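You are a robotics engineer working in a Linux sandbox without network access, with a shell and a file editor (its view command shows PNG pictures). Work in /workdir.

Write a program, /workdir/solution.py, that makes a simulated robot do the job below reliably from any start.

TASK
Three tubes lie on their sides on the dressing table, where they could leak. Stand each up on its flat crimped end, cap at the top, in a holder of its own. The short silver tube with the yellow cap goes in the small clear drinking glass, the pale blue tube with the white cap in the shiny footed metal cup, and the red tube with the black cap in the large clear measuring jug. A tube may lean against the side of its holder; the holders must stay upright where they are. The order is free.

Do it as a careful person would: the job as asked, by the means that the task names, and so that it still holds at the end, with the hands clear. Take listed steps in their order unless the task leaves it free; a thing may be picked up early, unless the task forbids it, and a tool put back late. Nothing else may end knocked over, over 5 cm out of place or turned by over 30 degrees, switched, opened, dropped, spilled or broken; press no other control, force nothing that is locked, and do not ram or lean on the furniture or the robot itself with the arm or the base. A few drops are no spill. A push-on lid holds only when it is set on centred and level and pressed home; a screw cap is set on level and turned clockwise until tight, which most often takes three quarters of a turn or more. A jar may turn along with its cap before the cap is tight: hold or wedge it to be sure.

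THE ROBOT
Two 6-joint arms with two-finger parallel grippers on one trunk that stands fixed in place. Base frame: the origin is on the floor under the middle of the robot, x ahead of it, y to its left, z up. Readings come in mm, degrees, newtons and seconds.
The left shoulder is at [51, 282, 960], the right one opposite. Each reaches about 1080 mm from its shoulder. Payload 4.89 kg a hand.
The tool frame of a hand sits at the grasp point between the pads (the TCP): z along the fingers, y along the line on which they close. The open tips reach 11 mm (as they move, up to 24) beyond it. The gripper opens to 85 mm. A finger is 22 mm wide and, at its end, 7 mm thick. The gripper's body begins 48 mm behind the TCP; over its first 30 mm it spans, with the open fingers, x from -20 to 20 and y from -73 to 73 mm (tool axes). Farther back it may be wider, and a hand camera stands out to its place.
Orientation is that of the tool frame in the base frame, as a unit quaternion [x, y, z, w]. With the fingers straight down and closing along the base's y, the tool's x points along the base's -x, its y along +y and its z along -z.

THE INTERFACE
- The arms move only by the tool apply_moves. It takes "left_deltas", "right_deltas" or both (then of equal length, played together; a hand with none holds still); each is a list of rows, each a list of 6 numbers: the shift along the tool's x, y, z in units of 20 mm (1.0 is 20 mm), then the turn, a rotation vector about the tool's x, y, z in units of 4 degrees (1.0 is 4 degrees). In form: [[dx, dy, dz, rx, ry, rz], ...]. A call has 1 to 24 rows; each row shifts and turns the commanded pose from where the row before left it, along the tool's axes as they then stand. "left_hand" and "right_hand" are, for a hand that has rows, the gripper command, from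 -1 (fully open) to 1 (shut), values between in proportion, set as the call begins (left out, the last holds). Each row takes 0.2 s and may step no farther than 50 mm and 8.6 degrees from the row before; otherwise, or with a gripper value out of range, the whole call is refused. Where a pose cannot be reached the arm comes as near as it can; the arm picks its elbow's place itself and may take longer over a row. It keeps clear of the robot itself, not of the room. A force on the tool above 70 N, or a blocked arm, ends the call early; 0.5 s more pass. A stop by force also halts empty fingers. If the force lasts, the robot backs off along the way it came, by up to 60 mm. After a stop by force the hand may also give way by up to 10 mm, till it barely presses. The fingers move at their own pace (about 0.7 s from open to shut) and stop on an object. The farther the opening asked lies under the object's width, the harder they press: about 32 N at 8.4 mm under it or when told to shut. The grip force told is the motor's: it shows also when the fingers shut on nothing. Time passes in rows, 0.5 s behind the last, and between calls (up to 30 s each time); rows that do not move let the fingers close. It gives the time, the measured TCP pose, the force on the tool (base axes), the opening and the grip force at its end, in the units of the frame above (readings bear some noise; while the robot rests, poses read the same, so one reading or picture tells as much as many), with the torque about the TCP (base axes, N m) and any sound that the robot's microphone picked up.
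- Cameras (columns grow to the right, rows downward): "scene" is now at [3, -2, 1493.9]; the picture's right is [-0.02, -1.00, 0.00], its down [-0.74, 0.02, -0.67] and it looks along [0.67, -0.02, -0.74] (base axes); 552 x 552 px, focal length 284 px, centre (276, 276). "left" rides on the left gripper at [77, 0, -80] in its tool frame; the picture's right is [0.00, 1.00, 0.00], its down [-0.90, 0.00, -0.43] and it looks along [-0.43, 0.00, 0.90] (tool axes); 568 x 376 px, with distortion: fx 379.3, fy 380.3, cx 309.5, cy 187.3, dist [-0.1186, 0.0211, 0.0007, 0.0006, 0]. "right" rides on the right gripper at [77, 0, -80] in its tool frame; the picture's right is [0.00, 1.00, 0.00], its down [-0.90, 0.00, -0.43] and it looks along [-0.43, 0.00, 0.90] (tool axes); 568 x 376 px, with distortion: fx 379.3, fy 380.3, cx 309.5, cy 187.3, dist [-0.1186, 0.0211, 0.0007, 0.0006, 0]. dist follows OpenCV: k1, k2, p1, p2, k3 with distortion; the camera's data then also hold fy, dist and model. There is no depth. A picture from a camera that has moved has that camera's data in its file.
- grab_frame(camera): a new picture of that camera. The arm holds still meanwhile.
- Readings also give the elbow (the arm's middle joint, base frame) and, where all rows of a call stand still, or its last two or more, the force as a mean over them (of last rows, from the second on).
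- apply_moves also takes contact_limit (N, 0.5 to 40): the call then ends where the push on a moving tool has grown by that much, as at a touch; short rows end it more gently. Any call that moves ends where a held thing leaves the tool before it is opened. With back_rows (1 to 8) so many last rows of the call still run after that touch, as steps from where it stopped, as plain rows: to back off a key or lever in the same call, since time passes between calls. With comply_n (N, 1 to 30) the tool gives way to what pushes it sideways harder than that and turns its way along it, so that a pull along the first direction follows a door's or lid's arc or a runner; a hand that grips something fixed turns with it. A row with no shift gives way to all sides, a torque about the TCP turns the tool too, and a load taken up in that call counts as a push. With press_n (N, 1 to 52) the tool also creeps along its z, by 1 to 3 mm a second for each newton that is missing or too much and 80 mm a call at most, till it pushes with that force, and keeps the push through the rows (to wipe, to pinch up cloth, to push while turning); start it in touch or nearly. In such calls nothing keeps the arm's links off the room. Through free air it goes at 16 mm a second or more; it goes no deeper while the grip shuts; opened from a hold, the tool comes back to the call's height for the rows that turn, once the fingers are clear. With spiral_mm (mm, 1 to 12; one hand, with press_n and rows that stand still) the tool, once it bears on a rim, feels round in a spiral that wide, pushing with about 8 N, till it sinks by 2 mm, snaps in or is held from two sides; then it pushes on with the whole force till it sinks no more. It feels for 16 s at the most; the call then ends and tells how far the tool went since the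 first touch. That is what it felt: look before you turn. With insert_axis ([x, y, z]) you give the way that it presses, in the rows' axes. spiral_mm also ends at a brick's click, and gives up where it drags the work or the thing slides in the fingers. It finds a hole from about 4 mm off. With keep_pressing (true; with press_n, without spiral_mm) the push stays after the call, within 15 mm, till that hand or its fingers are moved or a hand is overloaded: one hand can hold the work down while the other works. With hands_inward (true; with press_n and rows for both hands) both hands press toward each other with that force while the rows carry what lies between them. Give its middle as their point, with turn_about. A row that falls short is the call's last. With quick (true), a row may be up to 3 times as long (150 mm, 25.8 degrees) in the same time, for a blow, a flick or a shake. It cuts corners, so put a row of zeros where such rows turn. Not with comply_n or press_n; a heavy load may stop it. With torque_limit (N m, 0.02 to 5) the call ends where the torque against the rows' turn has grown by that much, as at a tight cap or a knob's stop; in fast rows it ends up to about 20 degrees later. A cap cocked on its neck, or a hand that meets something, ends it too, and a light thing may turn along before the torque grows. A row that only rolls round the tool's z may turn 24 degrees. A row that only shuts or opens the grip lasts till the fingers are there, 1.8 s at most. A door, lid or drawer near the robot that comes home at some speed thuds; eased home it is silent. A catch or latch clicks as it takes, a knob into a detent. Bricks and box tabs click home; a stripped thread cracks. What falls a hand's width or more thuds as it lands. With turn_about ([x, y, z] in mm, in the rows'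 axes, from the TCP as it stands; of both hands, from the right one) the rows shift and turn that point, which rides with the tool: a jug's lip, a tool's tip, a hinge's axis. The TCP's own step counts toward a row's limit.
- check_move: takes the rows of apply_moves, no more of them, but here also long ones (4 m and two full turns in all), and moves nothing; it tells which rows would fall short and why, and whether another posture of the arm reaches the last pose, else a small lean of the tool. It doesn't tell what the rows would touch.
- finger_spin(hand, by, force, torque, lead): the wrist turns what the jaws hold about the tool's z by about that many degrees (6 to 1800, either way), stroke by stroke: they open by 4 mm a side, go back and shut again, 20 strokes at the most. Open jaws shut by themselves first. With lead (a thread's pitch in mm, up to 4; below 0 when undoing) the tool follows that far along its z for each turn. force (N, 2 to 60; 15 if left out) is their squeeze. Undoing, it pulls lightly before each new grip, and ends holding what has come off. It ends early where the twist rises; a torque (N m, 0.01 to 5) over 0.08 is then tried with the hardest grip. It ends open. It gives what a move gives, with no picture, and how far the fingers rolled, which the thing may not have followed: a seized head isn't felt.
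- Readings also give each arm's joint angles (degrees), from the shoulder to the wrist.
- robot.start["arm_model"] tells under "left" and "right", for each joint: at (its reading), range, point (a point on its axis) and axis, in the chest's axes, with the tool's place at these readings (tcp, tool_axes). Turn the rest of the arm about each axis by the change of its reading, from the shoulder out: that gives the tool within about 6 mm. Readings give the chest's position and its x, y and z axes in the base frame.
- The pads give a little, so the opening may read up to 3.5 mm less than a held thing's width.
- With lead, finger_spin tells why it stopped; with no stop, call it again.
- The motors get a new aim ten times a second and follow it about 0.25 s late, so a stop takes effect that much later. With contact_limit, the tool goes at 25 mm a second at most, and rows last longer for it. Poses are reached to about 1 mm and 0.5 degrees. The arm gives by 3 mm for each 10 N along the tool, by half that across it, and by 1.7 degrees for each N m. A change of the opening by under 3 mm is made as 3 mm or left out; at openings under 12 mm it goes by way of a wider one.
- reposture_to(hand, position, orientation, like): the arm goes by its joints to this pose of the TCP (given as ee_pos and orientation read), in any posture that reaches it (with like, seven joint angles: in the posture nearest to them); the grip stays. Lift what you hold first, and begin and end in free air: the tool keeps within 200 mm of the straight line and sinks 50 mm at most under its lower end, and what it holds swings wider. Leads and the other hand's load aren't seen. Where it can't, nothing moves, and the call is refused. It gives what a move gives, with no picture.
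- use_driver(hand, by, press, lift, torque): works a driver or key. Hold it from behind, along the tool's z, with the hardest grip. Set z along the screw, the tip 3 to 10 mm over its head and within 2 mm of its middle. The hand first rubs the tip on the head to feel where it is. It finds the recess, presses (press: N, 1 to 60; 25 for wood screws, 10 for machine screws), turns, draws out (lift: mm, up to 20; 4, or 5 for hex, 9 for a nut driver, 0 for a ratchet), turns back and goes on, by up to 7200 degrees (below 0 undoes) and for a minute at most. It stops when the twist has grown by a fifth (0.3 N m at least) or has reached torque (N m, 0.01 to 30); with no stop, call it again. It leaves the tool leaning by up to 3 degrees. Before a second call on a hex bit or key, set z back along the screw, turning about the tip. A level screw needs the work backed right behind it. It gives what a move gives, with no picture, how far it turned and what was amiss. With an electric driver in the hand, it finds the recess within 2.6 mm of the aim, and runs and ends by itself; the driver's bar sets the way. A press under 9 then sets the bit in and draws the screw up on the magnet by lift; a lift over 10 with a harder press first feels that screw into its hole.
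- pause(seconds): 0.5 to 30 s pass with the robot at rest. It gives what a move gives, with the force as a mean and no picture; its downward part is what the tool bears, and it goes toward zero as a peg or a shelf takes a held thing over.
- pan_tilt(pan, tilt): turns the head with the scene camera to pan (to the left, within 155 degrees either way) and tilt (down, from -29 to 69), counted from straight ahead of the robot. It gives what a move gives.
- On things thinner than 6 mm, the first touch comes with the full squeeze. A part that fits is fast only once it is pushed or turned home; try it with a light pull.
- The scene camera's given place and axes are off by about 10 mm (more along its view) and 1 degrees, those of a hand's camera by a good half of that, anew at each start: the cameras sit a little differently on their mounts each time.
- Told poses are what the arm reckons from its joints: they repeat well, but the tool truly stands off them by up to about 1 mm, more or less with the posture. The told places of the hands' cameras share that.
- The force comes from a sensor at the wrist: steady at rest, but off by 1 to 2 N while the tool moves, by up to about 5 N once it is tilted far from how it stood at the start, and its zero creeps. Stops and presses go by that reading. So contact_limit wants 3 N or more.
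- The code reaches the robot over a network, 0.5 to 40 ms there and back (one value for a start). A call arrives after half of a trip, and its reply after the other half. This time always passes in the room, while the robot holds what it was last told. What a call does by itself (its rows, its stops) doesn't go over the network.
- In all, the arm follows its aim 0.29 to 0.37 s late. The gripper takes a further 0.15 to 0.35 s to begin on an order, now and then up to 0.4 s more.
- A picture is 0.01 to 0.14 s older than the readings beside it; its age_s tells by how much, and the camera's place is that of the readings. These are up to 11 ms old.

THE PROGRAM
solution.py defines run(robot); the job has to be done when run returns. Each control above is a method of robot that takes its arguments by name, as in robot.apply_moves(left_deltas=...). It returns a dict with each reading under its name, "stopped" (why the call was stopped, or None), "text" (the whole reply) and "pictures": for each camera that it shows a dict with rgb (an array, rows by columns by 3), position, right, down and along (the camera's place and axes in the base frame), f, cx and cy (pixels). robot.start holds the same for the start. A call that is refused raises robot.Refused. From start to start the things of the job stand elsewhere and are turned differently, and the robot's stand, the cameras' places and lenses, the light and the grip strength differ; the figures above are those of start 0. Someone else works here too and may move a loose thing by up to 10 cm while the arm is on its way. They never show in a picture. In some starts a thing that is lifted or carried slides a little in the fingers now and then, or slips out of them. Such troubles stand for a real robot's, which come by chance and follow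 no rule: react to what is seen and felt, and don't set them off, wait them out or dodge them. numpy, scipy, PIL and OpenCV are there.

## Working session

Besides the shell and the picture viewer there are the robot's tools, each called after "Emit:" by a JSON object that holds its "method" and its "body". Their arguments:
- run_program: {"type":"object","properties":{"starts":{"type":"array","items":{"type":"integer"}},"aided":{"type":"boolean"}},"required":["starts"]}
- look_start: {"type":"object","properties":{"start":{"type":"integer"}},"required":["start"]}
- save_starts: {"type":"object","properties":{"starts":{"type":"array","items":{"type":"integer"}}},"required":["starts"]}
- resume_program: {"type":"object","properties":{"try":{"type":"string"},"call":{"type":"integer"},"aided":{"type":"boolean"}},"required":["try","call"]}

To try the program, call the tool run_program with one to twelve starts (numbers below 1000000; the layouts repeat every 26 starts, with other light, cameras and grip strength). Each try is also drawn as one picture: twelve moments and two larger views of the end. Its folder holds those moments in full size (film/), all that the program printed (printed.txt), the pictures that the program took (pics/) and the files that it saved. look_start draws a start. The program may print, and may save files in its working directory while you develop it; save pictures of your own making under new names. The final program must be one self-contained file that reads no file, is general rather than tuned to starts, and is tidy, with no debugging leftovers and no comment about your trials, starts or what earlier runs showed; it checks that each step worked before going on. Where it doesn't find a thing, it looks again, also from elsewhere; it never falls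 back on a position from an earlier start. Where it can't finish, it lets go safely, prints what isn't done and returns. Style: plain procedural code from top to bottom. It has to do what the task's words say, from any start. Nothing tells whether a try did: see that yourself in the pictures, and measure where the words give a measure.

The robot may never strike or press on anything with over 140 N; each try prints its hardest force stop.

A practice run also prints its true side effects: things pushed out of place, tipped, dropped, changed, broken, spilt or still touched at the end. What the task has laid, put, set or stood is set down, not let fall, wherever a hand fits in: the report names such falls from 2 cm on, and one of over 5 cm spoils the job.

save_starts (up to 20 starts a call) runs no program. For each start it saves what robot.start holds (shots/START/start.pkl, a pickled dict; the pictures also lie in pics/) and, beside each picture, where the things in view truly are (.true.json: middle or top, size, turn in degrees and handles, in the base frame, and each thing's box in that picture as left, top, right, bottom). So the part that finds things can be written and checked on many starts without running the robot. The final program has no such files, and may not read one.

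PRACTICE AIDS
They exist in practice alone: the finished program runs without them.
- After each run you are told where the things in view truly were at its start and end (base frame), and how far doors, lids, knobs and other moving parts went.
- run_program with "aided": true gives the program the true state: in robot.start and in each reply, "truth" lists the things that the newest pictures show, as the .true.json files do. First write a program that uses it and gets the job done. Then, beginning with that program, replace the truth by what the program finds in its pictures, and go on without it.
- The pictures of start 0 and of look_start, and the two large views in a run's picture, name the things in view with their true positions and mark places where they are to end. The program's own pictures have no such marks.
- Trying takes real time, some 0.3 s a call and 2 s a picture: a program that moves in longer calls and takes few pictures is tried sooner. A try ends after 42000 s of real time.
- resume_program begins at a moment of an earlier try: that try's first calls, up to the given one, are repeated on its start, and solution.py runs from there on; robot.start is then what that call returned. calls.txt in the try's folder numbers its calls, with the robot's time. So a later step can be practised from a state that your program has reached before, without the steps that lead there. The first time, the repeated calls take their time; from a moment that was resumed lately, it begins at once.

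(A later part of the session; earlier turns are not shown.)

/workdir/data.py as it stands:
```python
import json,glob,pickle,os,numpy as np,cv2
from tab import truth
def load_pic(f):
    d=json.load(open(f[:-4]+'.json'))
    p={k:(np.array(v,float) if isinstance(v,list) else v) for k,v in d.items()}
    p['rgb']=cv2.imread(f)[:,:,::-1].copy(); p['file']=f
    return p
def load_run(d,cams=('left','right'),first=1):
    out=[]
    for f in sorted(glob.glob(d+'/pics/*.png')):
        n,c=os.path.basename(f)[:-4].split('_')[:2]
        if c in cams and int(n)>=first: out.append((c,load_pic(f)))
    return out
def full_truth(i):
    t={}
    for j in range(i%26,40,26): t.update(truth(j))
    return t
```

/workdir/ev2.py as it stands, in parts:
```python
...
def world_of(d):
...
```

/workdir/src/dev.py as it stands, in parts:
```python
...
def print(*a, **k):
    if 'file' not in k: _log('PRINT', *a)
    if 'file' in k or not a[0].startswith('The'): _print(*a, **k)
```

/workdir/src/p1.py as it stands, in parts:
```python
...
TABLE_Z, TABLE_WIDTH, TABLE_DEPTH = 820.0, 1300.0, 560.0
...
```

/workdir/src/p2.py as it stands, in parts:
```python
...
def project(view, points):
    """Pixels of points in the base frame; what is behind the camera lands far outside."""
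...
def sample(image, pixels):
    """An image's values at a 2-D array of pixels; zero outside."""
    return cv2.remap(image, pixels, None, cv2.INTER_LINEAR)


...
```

View /workdir/v/m.png

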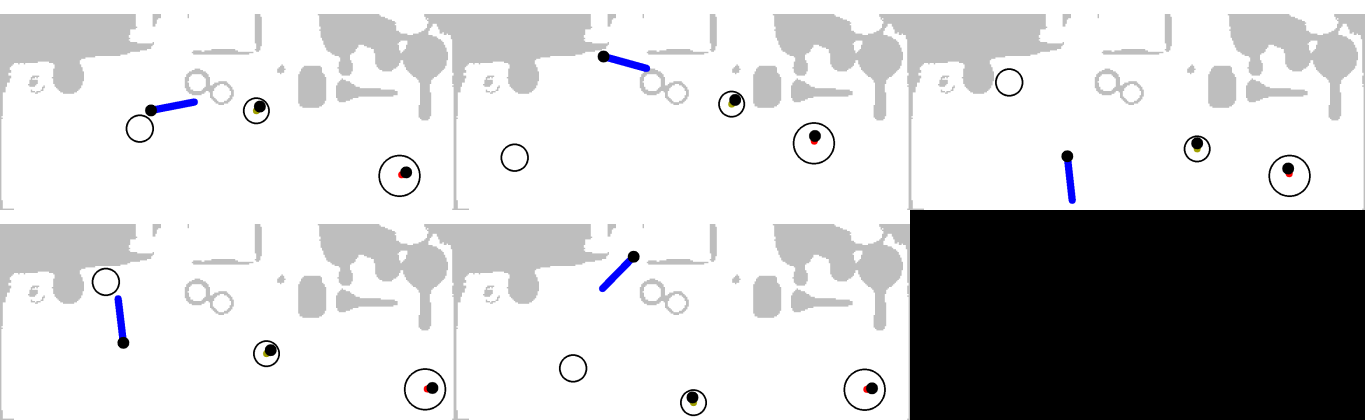

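```bash
cd /workdir && python3 - <<'EOF'
import cv2,numpy as np,glob
fs=sorted(glob.glob('runs/014_start22/film/*')); print(fs[:3],len(fs))
ims=[]
for f in [glob.glob('runs/014_start22/film/*')[0]]+[fs[-1]]:
    a=cv2.imread(f); print(f,a.shape); ims.append(cv2.resize(a,(700,int(700*a.shape[0]/a.shape[1]))))
for f in ('runs/014_start22/pics/016_left.png','runs/014_start22/pics/009_left.png'):
    ims.append(cv2.resize(cv2.imread(f),(700,463)))
h=max(i.shape[0] for i in ims[:2]); ims[:2]=[np.pad(i,((0,h-i.shape[0]),(0,0),(0,0))) for i in ims[:2]]
cv2.imwrite('v/m.png',np.vstack([np.hstack(ims[:2]),np.hstack(ims[2:])]))
EOF
```

```text
['runs/014_start22/film/00_0s.png', 'runs/014_start22/film/01_22s.png', 'runs/014_start22/film/02_50s.png'] 12
runs/014_start22/film/09_236s.png (400, 640, 3)
runs/014_start22/film/11_305s.png (400, 640, 3)
```

View /workdir/v/m.png

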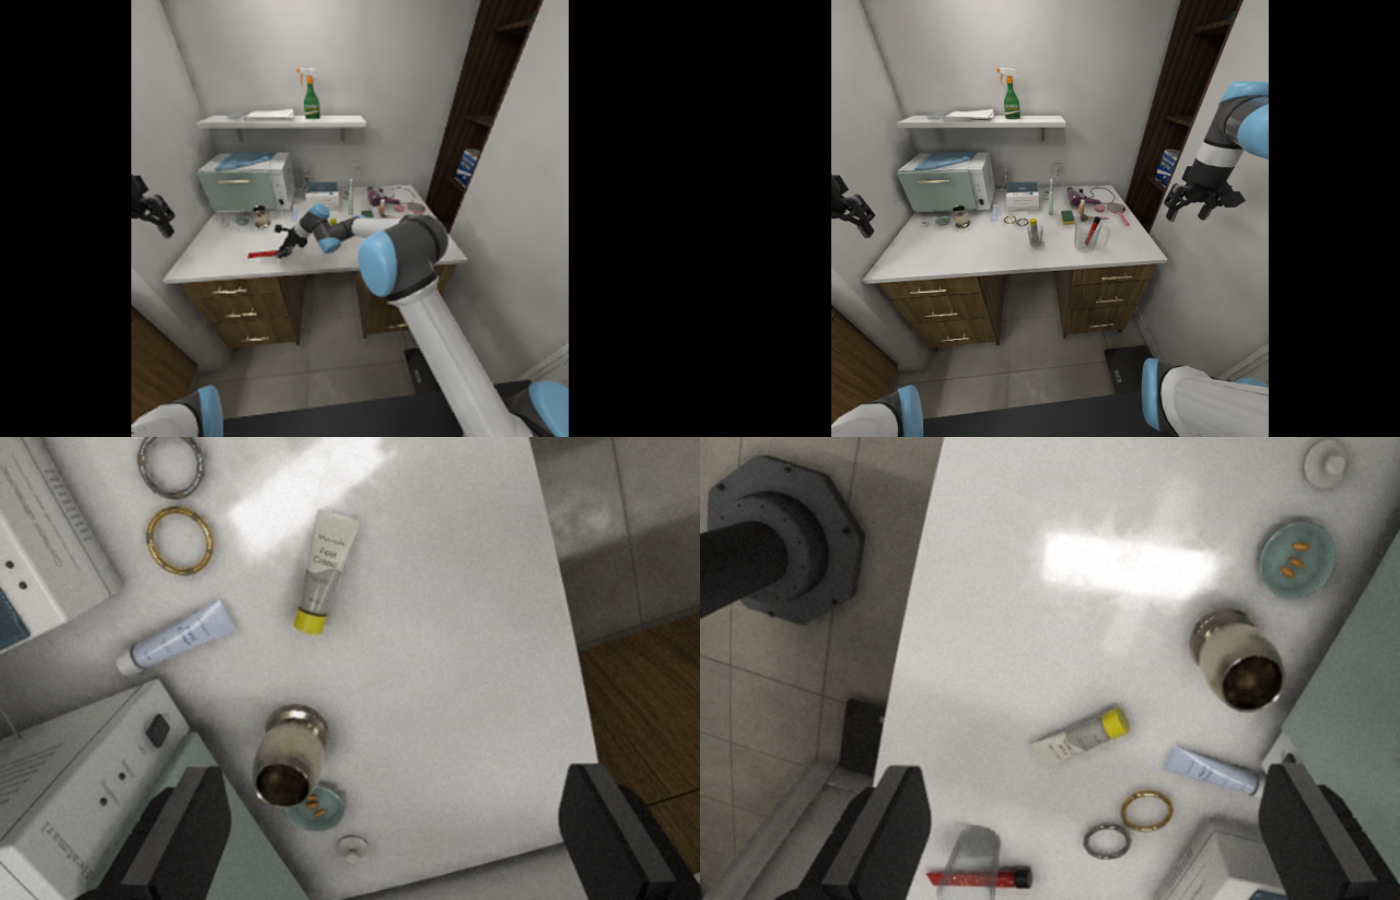

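```bash
cd /workdir && python3 - <<'EOF'
from ev2 import *
ims=[]
for i in range(0,26):
    d=sorted(glob.glob('runs/01[234]_start%d'%i))[-1]; w=world_of(d); p=load_pic(d+'/pics/000_scene.png')
    T=np.eye(4); T[:3,:3]=np.stack([p['right'],p['down'],p['along']],1); T[:3,3]=p['position']
    v=dict(pose=T,dist=np.zeros(5),lens=np.array([[p['f'],0,p['cx']],[0,p['f'],p['cy']],[0,0,1]]))
    ys=w['middle']+np.arange(680,180,-2.5); zs=TABLE_Z+np.arange(340,-10,-2.5)
    G=np.stack(np.meshgrid([w['front']+425],ys,zs,indexing='ij'),-1)[0].transpose(1,0,2)
    im=sample(p['rgb'],project(v,G))[:,:,::-1].copy()
    for y in (300,400,500,600): cv2.line(im,(int((680-y)/2.5),0),(int((680-y)/2.5),8),(0,0,255))
    for z in (100,200,300): cv2.line(im,(0,int((340-z)/2.5)),(8,int((340-z)/2.5)),(0,0,255))
    ims.append(im)
cv2.imwrite('v/m.png',np.vstack([np.hstack(ims[k:k+6]) for k in range(0,24,6)]))
EOF
```

```text
(no output)
```

View /workdir/v/m.png

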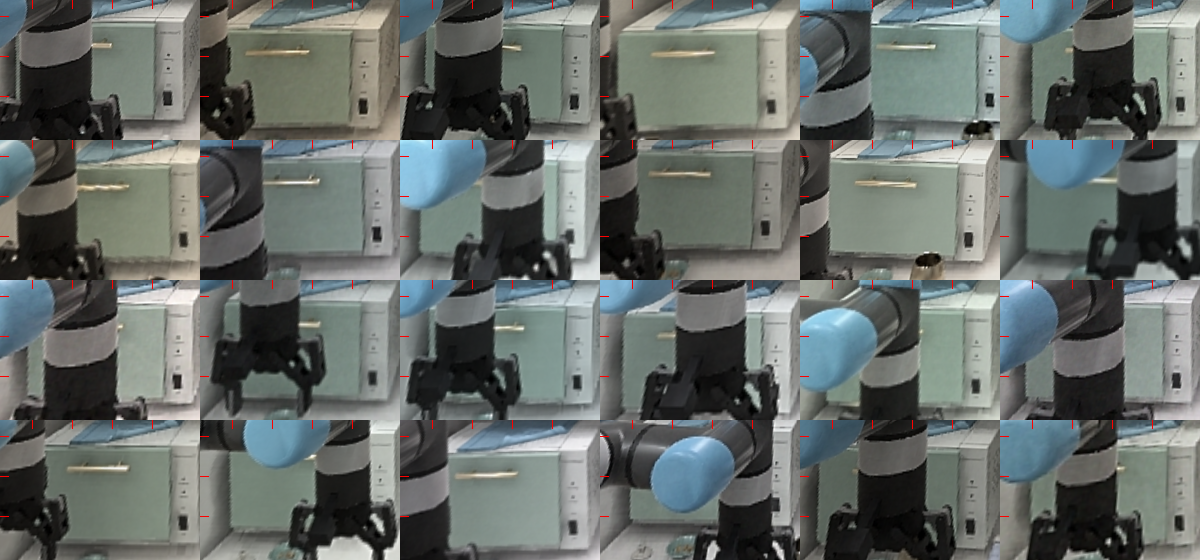

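```bash
cd /workdir && cat build.sh && cat src/p1.py && cat src/p2.py
```

```text
#!/bin/sh
cd /workdir; cat src/p1.py src/p2.py src/p3.py src/p4.py > solution.py; [ "$1" = dev ] && cat src/dev.py >> solution.py; python3 -c "import solution" && wc -l solution.py
"""Stand three tubes, cap up, in their holders.

The hand cameras survey the table and find tubes and holders by their outlines
and colours. Each tube is taken by its cap with slanted fingers, turned upright
and lowered till it touches its holder's floor. A tube that can't be taken that
way is first laid down somewhere handier. Lengths are in mm, angles in degrees.
"""
import itertools

import cv2
import numpy as np
from scipy.ndimage import distance_transform_edt, maximum_filter
from scipy.optimize import least_squares
from scipy.spatial.transform import Rotation

UP = np.array([0.0, 0.0, 1.0])
SIDE = {"left": 1.0, "right": -1.0}

# The left arm; the right one is its mirror image. The joint ranges are the parts that are used.
SHOULDER = np.array([60.0, 420.0, 960.0])
UPPER_ARM, FOREARM, WRIST_ASIDE, WRIST_LINK, HAND_LENGTH = 425.0, 392.0, 134.0, 100.0, 242.0
JOINT_RANGES = np.array([(-100, 100), (-45, 105), (15, 155), (-55, 262), (30, 150), (-170, 170)])

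# The dressing table, measured from its front edge and its middle.
TABLE_Z, TABLE_WIDTH, TABLE_DEPTH = 820.0, 1300.0, 560.0
WALLS = (665.0, -760.0)     # left and right of the middle
BACK = 445.0                # appliances stand behind this line
JUT, RECESS = 60.0, (280.0, -60.0)  # their upper parts jut out so far, but not between these lines
TALL_FROM = 400.0           # odds and ends may be tall behind this line and are low before it
LOW, TALL = 40.0, 240.0     # their heights
CELL = 4.0                  # the grid on which things are looked for

MARGIN, TIGHT = 20.0, 5.0   # room kept on the way and at work
SKIM = 3.0                  # room kept between finger tips and table
ON_CAP = 3.0                # how far below its middle a cap is gripped
SPREAD, RELEASE = 16.0, 12.0  # how much wider than a tube the fingers open to take it and to let it go
FIRM, GENTLE = 27.0, 15.0   # the least grip in newtons on a cap and on a tube's soft body
READY = 110.0               # how far back along its fingers a hand waits before a tube
LIFT = 75.0                 # how far a tube is lifted straight up
HOVER = 30.0                # how far over the rim the crimp waits
NEAR = 24.0                 # from how far above its place a tube is lowered slowly
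DETOUR = 50.0               # the cost of laying a tube down once more
ROUNDS = 30                 # of looking and taking a tube, at the most
TRIES = 3                   # to stand a held tube, before it is laid down again

# Where the left hand looks the table over from: x, y, z, heading and tilt. The right one mirrors it.
SURVEY = [(520, 330, 1130, 0, 20), (600, 430, 1250, 0, 0), (760, 430, 1220, -70, 0),
          (740, 300, 1200, 0, -15), (760, 180, 1220, 70, 0), (620, 150, 1250, 0, 3)]

# A tube's frame lies in the middle of its cap: z points away from the crimp, y along it.
# length: from there to the crimp; cap, neck, crimp: half widths; slope: of its axis when lying.
TUBES = {
    "silver tube": dict(holder="glass", length=111.5, cap=16.0, neck=15.0, crimp=21.0, slope=6.5,
                        colours=("yellow", "grey")),
    "blue tube": dict(holder="metal cup", length=127.5, cap=15.0, neck=13.5, crimp=19.0, slope=6.0,
                      colours=("white", "blue")),
    "red tube": dict(holder="jug", length=148.5, cap=14.0, neck=12.5, crimp=17.5, slope=4.5,
                     colours=("black", "red")),
}
# A holder's frame lies on the table under its axis; the jug's x points to its handle.
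# profile: (height, radius) of the outside; lean and foot: how a tube is stood in it.
HOLDERS = {
    "glass": dict(profile=[(0, 29.5), (95, 36)], floor=6.0, clear=True, lean=8.0, foot=0.0),
    "metal cup": dict(profile=[(0, 38.5), (5, 38.5), (14, 27), (22, 27), (35, 34), (48, 37), (60, 38),
                               (72, 37), (86, 34), (102, 29)], floor=14.0, clear=False, lean=5.0, foot=0.0),
    "jug": dict(profile=[(0, 48.5), (145, 58.5)], floor=4.0, clear=True, lean=6.0, foot=6.0),
}


# ---------------------------------------------------------------- geometry
# A pose is a 4 x 4 matrix; most functions also take stacks of them.

def unit(v):
    return v / np.linalg.norm(v, axis=-1, keepdims=True)


def dot(a, b):
    return (a * b).sum(-1)


def shift(x=0.0, y=0.0, z=0.0):
    return moved(np.eye(4), np.stack(np.broadcast_arrays(x, y, z), -1))


def turn(axis, degrees):
    """The pose turned about the named axis."""
    return step(np.multiply.outer(degrees, np.eye(6)[3 + "xyz".index(axis)]))


def step(amounts):
    """The pose for a shift and a rotation vector, six numbers in all."""
    pose = moved(np.eye(4), amounts[..., :3])
    turns = Rotation.from_rotvec(amounts[..., 3:].reshape(-1, 3), degrees=True)
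    pose[..., :3, :3] = turns.as_matrix().reshape(amounts.shape[:-1] + (3, 3))
    return pose


def step_between(a, b):
    """The six numbers that lead from pose a to pose b, in a's axes."""
    change = np.linalg.inv(a) @ b
    turns = Rotation.from_matrix(change[..., :3, :3].reshape(-1, 3, 3)).as_rotvec(degrees=True)
    return np.concatenate([change[..., :3, 3], turns.reshape(change.shape[:-2] + (3,))], -1)


def moved(pose, offset):
    """The pose shifted along the base's axes."""
    offset = np.asarray(offset, float)
    extra = np.zeros(offset.shape[:-1] + (4, 4))
    extra[..., :3, 3] = offset
    return pose + extra


def carried(pose, points):
    """Points given in a pose's frame, in the base frame."""
    return points @ np.swapaxes(pose[..., :3, :3], -1, -2) + pose[..., None, :3, 3]


def hand_pose(x, y, z, heading, tilt):
    """Fingers down, then tilted toward the heading; the camera is on the side away from it."""
    return shift(x, y, z) @ turn("z", heading) @ turn("y", 180.0 - tilt)


def lying(name, x, y, heading):
    """A tube on the table with its cap at x, y, pointing along the heading."""
    tube = TUBES[name]
    return shift(x, y, TABLE_Z + tube["cap"] + 0.7) @ turn("z", heading) @ turn("y", 90.0 - tube["slope"])


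def standing(name, holder_pose, heading, lean, foot):
    """A tube on its holder's floor, its crimp set off by foot and its top leaning along the heading."""
    tube = TUBES[name]
    floor = shift(*holder_pose[:2, 3], TABLE_Z + HOLDERS[tube["holder"]]["floor"])
    return floor @ turn("z", heading) @ shift(x=foot) @ turn("y", lean) @ shift(z=tube["length"])


def heading_of(direction):
    return np.degrees(np.arctan2(direction[..., 1], direction[..., 0]))


def axis_points(name, pose, count=2):
    """Points along a tube's axis, from the crimp to the middle of the cap."""
    return carried(pose, np.linspace(-TUBES[name]["length"], 0.0, count)[:, None] * UP)


def tip_reach(opening):
    """How far the finger tips stand beyond the TCP."""
    return np.sqrt(57.0 ** 2 - (opening / 2 - 5.9) ** 2) - 32.7


# ---------------------------------------------------------------- pictures

def project(view, points):
    """Pixels of points in the base frame; what is behind the camera lands far outside."""
    local = (points - view["pose"][:3, 3]) @ view["pose"][:3, :3]
    depth = np.maximum(local[..., 2], 1e-3)
    x, y = local[..., 0] / depth, local[..., 1] / depth
    k1, k2, p1, p2 = view["dist"][:4]
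    r2 = np.minimum(x * x + y * y, 4.0)
    scale = 1 + k1 * r2 + k2 * r2 * r2
    (fx, _, cx), (_, fy, cy) = view["lens"][:2]
    u = fx * (x * scale + 2 * p1 * x * y + p2 * (r2 + 2 * x * x)) + cx
    v = fy * (y * scale + p1 * (r2 + 2 * y * y) + 2 * p2 * x * y) + cy
    return np.clip(np.stack([u, v], -1), -3000, 3000).astype(np.float32)


def sample(image, pixels):
    """An image's values at a 2-D array of pixels; zero outside."""
    return cv2.remap(image, pixels, None, cv2.INTER_LINEAR)


def hide(view, points, margin):
    """Mark the part of a view behind the hull of these points as unseen."""
    hull = cv2.convexHull(project(view, points).astype(np.int32))
    cv2.fillConvexPoly(view["seen"], hull, 0.0)
    cv2.polylines(view["seen"], [hull], True, 0.0, 2 * margin)


def hide_fingers(view, margin):
    view["seen"] = np.ones(view["rgb"].shape[:2], np.float32)
    view["seen"][:3] = view["seen"][-3:] = view["seen"][:, :3] = view["seen"][:, -3:] = 0.0
    gap, tip = view["opening"] / 2, tip_reach(view["opening"])
    pad = [(11, gap, tip), (11, gap + 7, tip), (11, gap + 13, tip - 8), (11, gap, tip - 42), (14, gap + 16, tip - 42)]
    link = [(14, gap, tip - 38), (14, gap + 31, tip - 44), (19, 8, -60), (19, 68, -60)]
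    for part, side in itertools.product((pad, link), (1, -1)):
        corners = np.vstack([np.multiply(part, (face, side, 1)) for face in (1, -1)])
        hide(view, carried(view["tool"], corners), margin)


def new_view(picture, hand, tool, opening):
    """A hand camera's picture with its lens, its told pose and its edge maps."""
    told = moved(np.eye(4), picture["position"])
    told[:3, :3] = Rotation.from_matrix(np.stack([picture[k] for k in ("right", "down", "along")], 1)).as_matrix()
    lens = np.array([[picture["f"], 0, picture["cx"]], [0, picture["fy"], picture["cy"]], [0, 0, 1.0]])
    view = dict(hand=hand, tool=tool, opening=opening, told=told, pose=told, lens=lens,
                dist=np.asarray(picture["dist"], float), rgb=np.ascontiguousarray(picture["rgb"]), edges=[])
    light = np.log(view["rgb"].astype(np.float32) + 20.0)
    for blur, spread, faint in ((1.0, 0.7, 0.006), (1.2, 2.5, 0.003)):
        smooth = cv2.GaussianBlur(light, (0, 0), blur)
        gx, gy = cv2.Sobel(smooth, -1, 1, 0) / 8, cv2.Sobel(smooth, -1, 0, 1) / 8
        xx, yy, xy = (cv2.GaussianBlur(g.mean(-1), (0, 0), spread) for g in (gx * gx, gy * gy, gx * gy))
        strength = np.sqrt(xx + yy) + 1e-6
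        ridge = strength / (cv2.GaussianBlur(strength, (0, 0), 2.0 + 2 * spread) + strength + 2 * faint)
        view["edges"].append(np.dstack([xx - yy, 2 * xy]) * (2 * ridge / strength ** 2)[..., None])
    return view


def ramp(value, low, high):
    return np.clip((value - low) / (high - low), 0.0, 1.0)


def add_colours(view, white):
    """Maps of how well each pixel fits each colour, given the table's colour."""
    rgb = cv2.GaussianBlur(view["rgb"], (0, 0), 1.0).astype(np.float32)
    r, g, b = np.moveaxis(np.log((rgb + 4.0) / (white + 4.0)).astype(np.float32), -1, 0)
    plain = ramp(np.maximum(abs(r - g), abs(b - g)), 0.22, 0.12)
    glare = ramp(rgb.max(-1), 244.0, 252.0)
    view["colours"] = dict(
        red=ramp(r - g, 0.55, 0.9),
        yellow=ramp(g - b, 0.6, 1.0) * ramp(abs(r - g), 0.28, 0.16),
        blue=ramp(b - g, 0.03, 0.08) * ramp(b - r, 0.05, 0.11) * ramp(g - r, 0.2, 0.12) * (1 - glare),
        black=ramp(np.maximum(r, g), -0.7, -1.1),
        white=ramp(b - r, 0.11, 0.05) * ramp(g, -0.9, -0.6) * plain,
        grey=plain * ramp(g, -1.5, -1.1),
        dark=ramp(b, -0.35, -0.7),
        pale=plain * ramp(g, -0.8, -0.5),
        bare=np.maximum(ramp(np.maximum(abs(r - g), abs(b - g)), 0.09, 0.05) * ramp(g, -0.45, -0.3), glare))


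def find_mounts(views):
    """How each hand camera truly sits on its mount, from details that several views share."""
    sift = cv2.SIFT_create(1500, contrastThreshold=0.015, enable_precise_upscale=True)
    details = []
    for view in views:
        keys, looks = sift.detectAndCompute(cv2.cvtColor(view["rgb"], cv2.COLOR_RGB2GRAY), view["seen"].astype(np.uint8))
        if len(keys) > 2:
            flat = cv2.undistortPoints(np.array([[k.pt] for k in keys]), view["lens"], view["dist"])[:, 0]
            details.append((view, unit(np.c_[flat, np.ones(len(flat))]), np.sqrt(looks / looks.sum(1, keepdims=True))))
    pairs, rays = [], []
    for i, j in itertools.combinations(range(len(details)), 2):
        unlike = 1 - details[i][2] @ details[j][2].T
        best, two = unlike.argmin(1), np.sort(unlike, 1)[:, :2]
        good = (unlike.argmin(0)[best] == np.arange(len(best))) & (two[:, 0] < 0.64 * two[:, 1])
        pairs += [(i, j)] * good.sum()
        rays.append(np.stack([details[i][1][good], details[j][1][best[good]]], 1))
    pairs, rays = np.array(pairs), np.concatenate(rays)
    told = np.array([d[0]["told"] for d in details])
    which = [list(SIDE).index(d[0]["hand"]) for d in details]

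    def misses(errors):
        """By how many pixels each pair of rays fails to meet, and the nearer range."""
        poses = (told @ step(errors.reshape(2, 6))[which])[pairs]
        a, b = np.einsum("npij,npj->pni", poses[..., :3, :3], rays)
        base, across = poses[:, 1, :3, 3] - poses[:, 0, :3, 3], np.cross(a, b)
        ranges = np.array([(np.cross(base, ray) * across).sum(1) for ray in (a, b)]) / (across ** 2).sum(1)
        return views[0]["lens"][0, 0] * (base * unit(across)).sum(1) / np.hypot(*ranges), ranges.min(0)

    errors, usual = np.zeros(12), np.tile([8.0, 8.0, 12.0, 1.0, 1.0, 1.0], 2)
    miss, near = misses(errors)
    good = (abs(miss) < 20) & (near > 150) & (near < 2000)
    for tolerance in (4.0, 1.5, 0.6):
        errors = least_squares(lambda e: np.r_[misses(e)[0][good], e / usual], errors, loss="cauchy", f_scale=tolerance).x
    return dict(zip(SIDE, step(errors.reshape(2, 6))))


def grid(xs, ys, z):
    return np.stack(np.meshgrid(xs, ys, [z], indexing="ij"), -1)[:, :, 0]


def from_above(views, points, image_of):
    """Each view's values of an image at a grid of points; NaN where it doesn't show them."""
    layers = []
    for view in views:
        pixels = project(view, points)
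        layer = sample(image_of(view).astype(np.float32), pixels)
        layer[sample(view["seen"], pixels) < 1] = np.nan
        layers.append(layer)
    return np.array(layers)


def mean_seen(layers, doubt=0.5):
    """The mean over the views that show a point, held back where they are few."""
    return np.nansum(layers, 0) / (np.isfinite(layers).sum(0) + doubt)


def find_table(views):
    """x of the table's front edge and y of its middle."""
    xs, ys = np.arange(400.0, 900.0, 2.0), np.arange(-900.0, 900.0, 2.0)
    light = from_above(views, grid(xs, ys, TABLE_Z), lambda view: np.log(view["rgb"].mean(-1) + 20.0))
    rise = mean_seen(np.clip(light[:, 4:] - light[:, :-4], -0.5, 0.5))
    front = xs[2:-2][rise[:, abs(ys) < 450].mean(1).argmax()]
    jump = mean_seen(np.minimum(abs(light[:, :, 4:] - light[:, :, :-4]), 0.2))[(xs > front + 10)].mean(0)
    span = int(TABLE_WIDTH / 2)
    return front, ys[2:-2][(jump[span:] + jump[:-span]).argmax()] + TABLE_WIDTH / 2


def table_colour(views, front, middle):
    top = grid(front + np.arange(20.0, 260.0, 10.0), middle + np.arange(-600.0, 600.0, 10.0), TABLE_Z)
    return np.nanmedian(from_above(views, top, lambda view: view["rgb"]).reshape(-1, 3), 0)


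# ---------------------------------------------------------------- finding things

def shape_of(name, length=None):
    """What a thing looks like; of a tube, length keeps only so much below the middle of its cap.

    parts: stacks of ellipses (height, half depth, half width); patches: colours with points inside them.
    """
    if name in HOLDERS:
        heights, radii = np.transpose(HOLDERS[name]["profile"])
        z, clear = np.linspace(0.0, heights[-1], 19), HOLDERS[name]["clear"]
        inside = np.array(list(itertools.product((-14, 14), (-14, 14), (0.4 * z[-1], 0.9 * z[-1]))))
        return dict(parts=[np.c_[z, np.interp(z, heights, radii), np.interp(z, heights, radii)]], clear=clear,
                    patches=[("pale" if clear else "dark", inside)])
    tube = TUBES[name]
    length = length or tube["length"]
    body = np.linspace((-tube["length"], 0.8, tube["crimp"]), (-14.0, tube["neck"], tube["neck"]), 18)
    cap = np.linspace((-10.0, tube["cap"], tube["cap"]), (10.0, tube["cap"], tube["cap"]), 6)
    in_cap = np.array(list(itertools.product((0,), (-9.0, 0.0, 9.0), (-2.0, 4.0))))
    in_body = np.array(list(itertools.product((0,), (-9.0, 9.0), np.linspace(6 - length, -26.0, 6))))
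    return dict(parts=[body[body[:, 0] >= -length], cap], clear=False, patches=list(zip(tube["colours"], (in_cap, in_body))))


def surface(rings, count=40):
    """Points on a stack of ellipses, and the directions round them."""
    angle = np.arange(count) * 2 * np.pi / count
    z, a, b = rings.T[..., None]
    return (np.stack([a * np.cos(angle), b * np.sin(angle), z + 0 * angle], -1),
            np.stack([-a * np.sin(angle), b * np.cos(angle), 0 * z * angle], -1))


def outline(shape, eye):
    """Points and directions of the edges that a shape shows to an eye, in its own frame."""
    points, directions = [], []
    for rings in shape["parts"]:
        skin, around = surface(rings)
        normal = unit(np.cross(around, np.gradient(skin, axis=0)))
        facing = (normal * (eye - skin)).sum(-1)
        i, j = np.nonzero(facing * np.roll(facing, -1, 1) < 0)
        k = (j + 1) % skin.shape[1]
        share = (facing[i, j] / (facing[i, j] - facing[i, k]))[:, None]
        points.append(skin[i, j] * (1 - share) + skin[i, k] * share)
        directions.append(np.cross(normal[i, j] * (1 - share) + normal[i, k] * share, eye - points[-1]))
        if rings[0, 1] < 1.0:
            points.append(np.linspace(-0.85, 0.85, 10)[:, None] * (0, rings[0, 2], 0) + rings[0, 0] * UP)
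            directions.append(np.tile((0.0, 1.0, 0.0), (10, 1)))
        if rings is shape["parts"][-1]:
            for end, shows in ((0, facing[0] > 0), (-1, (facing[-1] > 0) | (eye[2] > rings[-1, 0]))):
                shows = shows & (np.arange(len(shows)) % len(shape["parts"]) == 0)
                points.append(skin[end, shows])
                directions.append(around[end, shows])
    points, directions = np.vstack(points), unit(np.vstack(directions))
    if shape["clear"]:
        return points, directions
    z, a, b = np.vstack(shape["parts"]).T[..., None]
    way = (z - points[:, 2]) / (eye[2] - points[:, 2] + 1e-9)
    x, y = np.moveaxis(points[:, :2] + way[..., None] * (eye - points)[:, :2], -1, 0)
    shows = ~((way > 1e-3) & (way < 1) & (np.hypot(x / a, y / b) < 0.97)).any(0)
    return points[shows], directions[shows]


def hide_thing(view, shape, pose, margin):
    hide(view, carried(pose, surface(np.vstack(shape["parts"]), 12)[0].reshape(-1, 3)), margin)


def edge_fit(view, poses, points, directions, blur):
    """For each pose, the summed agreement of these edges with a view, and how many it shows."""
    pixels = project(view, carried(poses, points))
    du, dv = np.moveaxis(project(view, carried(poses, points + directions)) - pixels, -1, 0)
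    edge, seen = sample(view["edges"][blur], pixels), sample(view["seen"], pixels)
    agreement = (edge[..., 0] * (dv * dv - du * du) - edge[..., 1] * 2 * du * dv) / (du * du + dv * dv + 1e-9)
    return np.array([(agreement * seen).sum(1), seen.sum(1)])


def outlines_in(shape, pose, views):
    """The views that show a shape near this pose, each with its outline there."""
    shown = []
    for view in views:
        points, directions = outline(shape, (np.linalg.inv(pose) @ view["pose"])[:3, 3])
        if len(points) and sample(view["seen"], project(view, carried(pose, points))[None]).mean() > 0.15:
            shown.append((view, points, directions))
    return shown


def likeness(shape, poses, shown, blur):
    """For each pose, how well the outline and how well the colours fit, both up to about 1."""
    edges, colours = np.zeros((2, len(poses))), np.zeros((len(shape["patches"]), 2, len(poses)))
    for view, points, directions in shown:
        edges += edge_fit(view, poses, points, directions, blur)
        for total, (colour, inside) in zip(colours, shape["patches"]):
            pixels = project(view, carried(poses, inside))
            seen = sample(view["seen"], pixels)
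            total += (sample(view["colours"][colour], pixels) * seen).sum(1), seen.sum(1)
    return edges[0] / (edges[1] + 10), (colours[:, 0] / (colours[:, 1] + 1)).prod(0) ** (1 / len(colours))


def fit(shape, pose, views, spread, rounds=8, tries=250):
    """Move a pose till the shape fits the views best, searching by spread (six numbers, own axes).

    Returns a match: the pose, and how well outline and colours fit there.
    """
    random, spread = np.random.default_rng(0), np.asarray(spread, float)
    mean, scatter = np.zeros(6), np.diag(spread ** 2)
    for number in range(rounds):
        shown = outlines_in(shape, pose @ step(mean), views)
        amounts = random.multivariate_normal(mean, scatter, tries, method="eigh", check_valid="ignore")
        edges, colours = likeness(shape, pose @ step(amounts), shown, int(number < rounds // 3))
        strain = ((amounts / np.maximum(spread, 1e-3)) ** 2).sum(1)
        best = amounts[np.argsort(0.002 * strain - edges - 0.3 * colours)[:tries // 12]]
        scatter = (best - mean).T @ (best - mean) / len(best)
        mean = best.mean(0)
    pose = pose @ step(mean)
    edges, colours = likeness(shape, pose[None], outlines_in(shape, pose, views), 0)
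    return dict(pose=pose, edges=edges[0], colours=colours[0])


def merit(match):
    return match["edges"] + match["colours"]


def believed(match):
    return match["edges"] > 0.33 and match["colours"] > 0.4


def peaks(values, points, count):
    """The points at the highest local peaks of a grid of values."""
    tops = np.argwhere(values == maximum_filter(values, 7))
    return [points[i, j] for i, j in sorted(tops, key=lambda top: -values[tuple(top)])[:count]]


def best_fit(shape, groups, views, spread):
    """The best match that comes of trying groups of nearby poses and fitting the most promising."""
    picks = []
    for poses in groups:
        scores = sum(likeness(shape, poses, outlines_in(shape, poses[len(poses) // 2], views), 1))
        picks.append((scores.max(), poses[scores.argmax()]))
    picks.sort(key=lambda pick: -pick[0])
    best = max((fit(shape, pose, views, spread, 6) for _, pose in picks[:5]), key=merit)
    return max(best, fit(shape, best["pose"], views, np.multiply(spread, 0.6)), key=merit)


def combinations(*ranges):
    return np.reshape(np.meshgrid(*ranges, indexing="ij"), (len(ranges), -1)).astype(float)


def handle_heading(pose, views):
    """Where the jug's handle points, from its edges and those of the spout."""
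    lines = [((59, y, 130), (90, y, 128)) for y in (-8, 8)] + [((95, y, 120), (95, y, 28)) for y in (-8, 8)]
    lines += [((x, 0, 120), (x, 0, 28)) for x in (88, 101)] + [((-53, y, 145), (-70, 0.15 * y, 145)) for y in (-26, 26)]
    points = np.vstack([np.linspace(*line, 8) for line in lines])
    directions = unit(np.repeat(np.diff(lines, axis=1)[:, 0], 8, 0))
    headings = np.arange(0.0, 360.0, 2.0)
    total = sum(edge_fit(view, pose @ turn("z", headings), points, directions, 1) for view in views)
    return headings[(total[0] / (total[1] + 20)).argmax()]


def find_holder(name, views, xs, ys):
    """The best match for a holder over a grid of places."""
    shape, places = shape_of(name), grid(xs, ys, TABLE_Z)
    points, directions = (part.reshape(-1, 3) for part in surface(shape["parts"][0][[0, -1]], 20))
    total = np.zeros((2,) + places.shape[:2])
    for view in views:
        shown = sample(view["seen"], project(view, places + 50 * UP)) > 0
        for row in np.flatnonzero(shown.any(1)):
            total[:, row, shown[row]] += edge_fit(view, shift(*places[row, shown[row]].T), points, unit(directions), 1)
    colour, inside = shape["patches"][0]
    tint = mean_seen(from_above(views, places + inside.mean(0), lambda view: view["colours"][colour]))
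    matches = [fit(shape, shift(*place), views, (3, 3, 0, 0, 0, 0), 6, 60)
               for place in peaks(total[0] / (total[1] + 30) + 0.2 * tint, places, 14)]
    match = max(matches, key=lambda match: match["edges"] + 0.3 * match["colours"])
    if name == "jug":
        match["pose"] = match["pose"] @ turn("z", handle_heading(match["pose"], views))
    return match


def find_lying(name, views, xs, ys):
    """The best match for a lying tube over a grid of places."""
    tube, places = TUBES[name], grid(xs, ys, TABLE_Z + 15)
    by_cap = tube["colours"][0] == "yellow"
    colour, reach = (tube["colours"][0], 0.0) if by_cap else (tube["colours"][1], tube["length"] / 2 + 5)
    tint = mean_seen(from_above(views, places, lambda view: view["colours"][colour]))
    yaw, along, aside = combinations(np.arange(-12, 13, 6), np.arange(-7, 8) * (1 if by_cap else 6), (-4, 0, 4))
    groups = [shift(x, y) @ turn("z", heading + yaw) @ lying(name, reach + along, aside, 0.0)
              for x, y, _ in peaks(cv2.GaussianBlur(tint, (0, 0), 1.5 if by_cap else 4.0), places, 3)
              for heading in np.arange(0.0, 360.0, 30.0)]
    match = best_fit(shape_of(name), groups, views, (3, 3, 5, 3, 2, 5))
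    match["pose"][2, 3] = max(match["pose"][2, 3], TABLE_Z + tube["cap"])
    return match


def find_standing(name, views, holder_pose):
    """The best match for a tube that stands cap up in its holder."""
    holder = HOLDERS[TUBES[name]["holder"]]
    height, radius = holder["profile"][-1]
    shows = None if holder["clear"] else TUBES[name]["length"] - (height - holder["floor"]) + 8
    yaw, foot, top = combinations((-10, 0, 10), np.linspace(-0.6, 0.6, 5) * radius, np.linspace(0.2, 1.0, 5) * (radius - 13))
    lean = np.degrees(np.arctan2(top - foot, height - holder["floor"]))
    groups = [standing(name, holder_pose, heading + yaw, lean, foot) for heading in np.arange(0.0, 360.0, 30.0)]
    return best_fit(shape_of(name, shows), groups, views, (3, 3, 2, 2, 2, 10))


def find_clutter(views, xs, ys, things):
    """For a grid of places, whether something other than the tubes and holders may lie there."""
    places = grid(xs, ys, TABLE_Z + 3)
    layers = np.sort(np.nan_to_num(from_above(views, places, lambda view: view["colours"]["bare"])), 0)
    clutter = layers[-2] < 0.5
    for name, pose in things.items():
        if name in TUBES:
            points, radius = axis_points(name, pose, 20), 30.0
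        else:
            points, radius = [pose[:3, 3]], np.max(HOLDERS[name]["profile"], 0)[1] + 15
        for point in points:
            clutter &= np.linalg.norm((places - point)[..., :2], axis=-1) > radius
    return clutter
```

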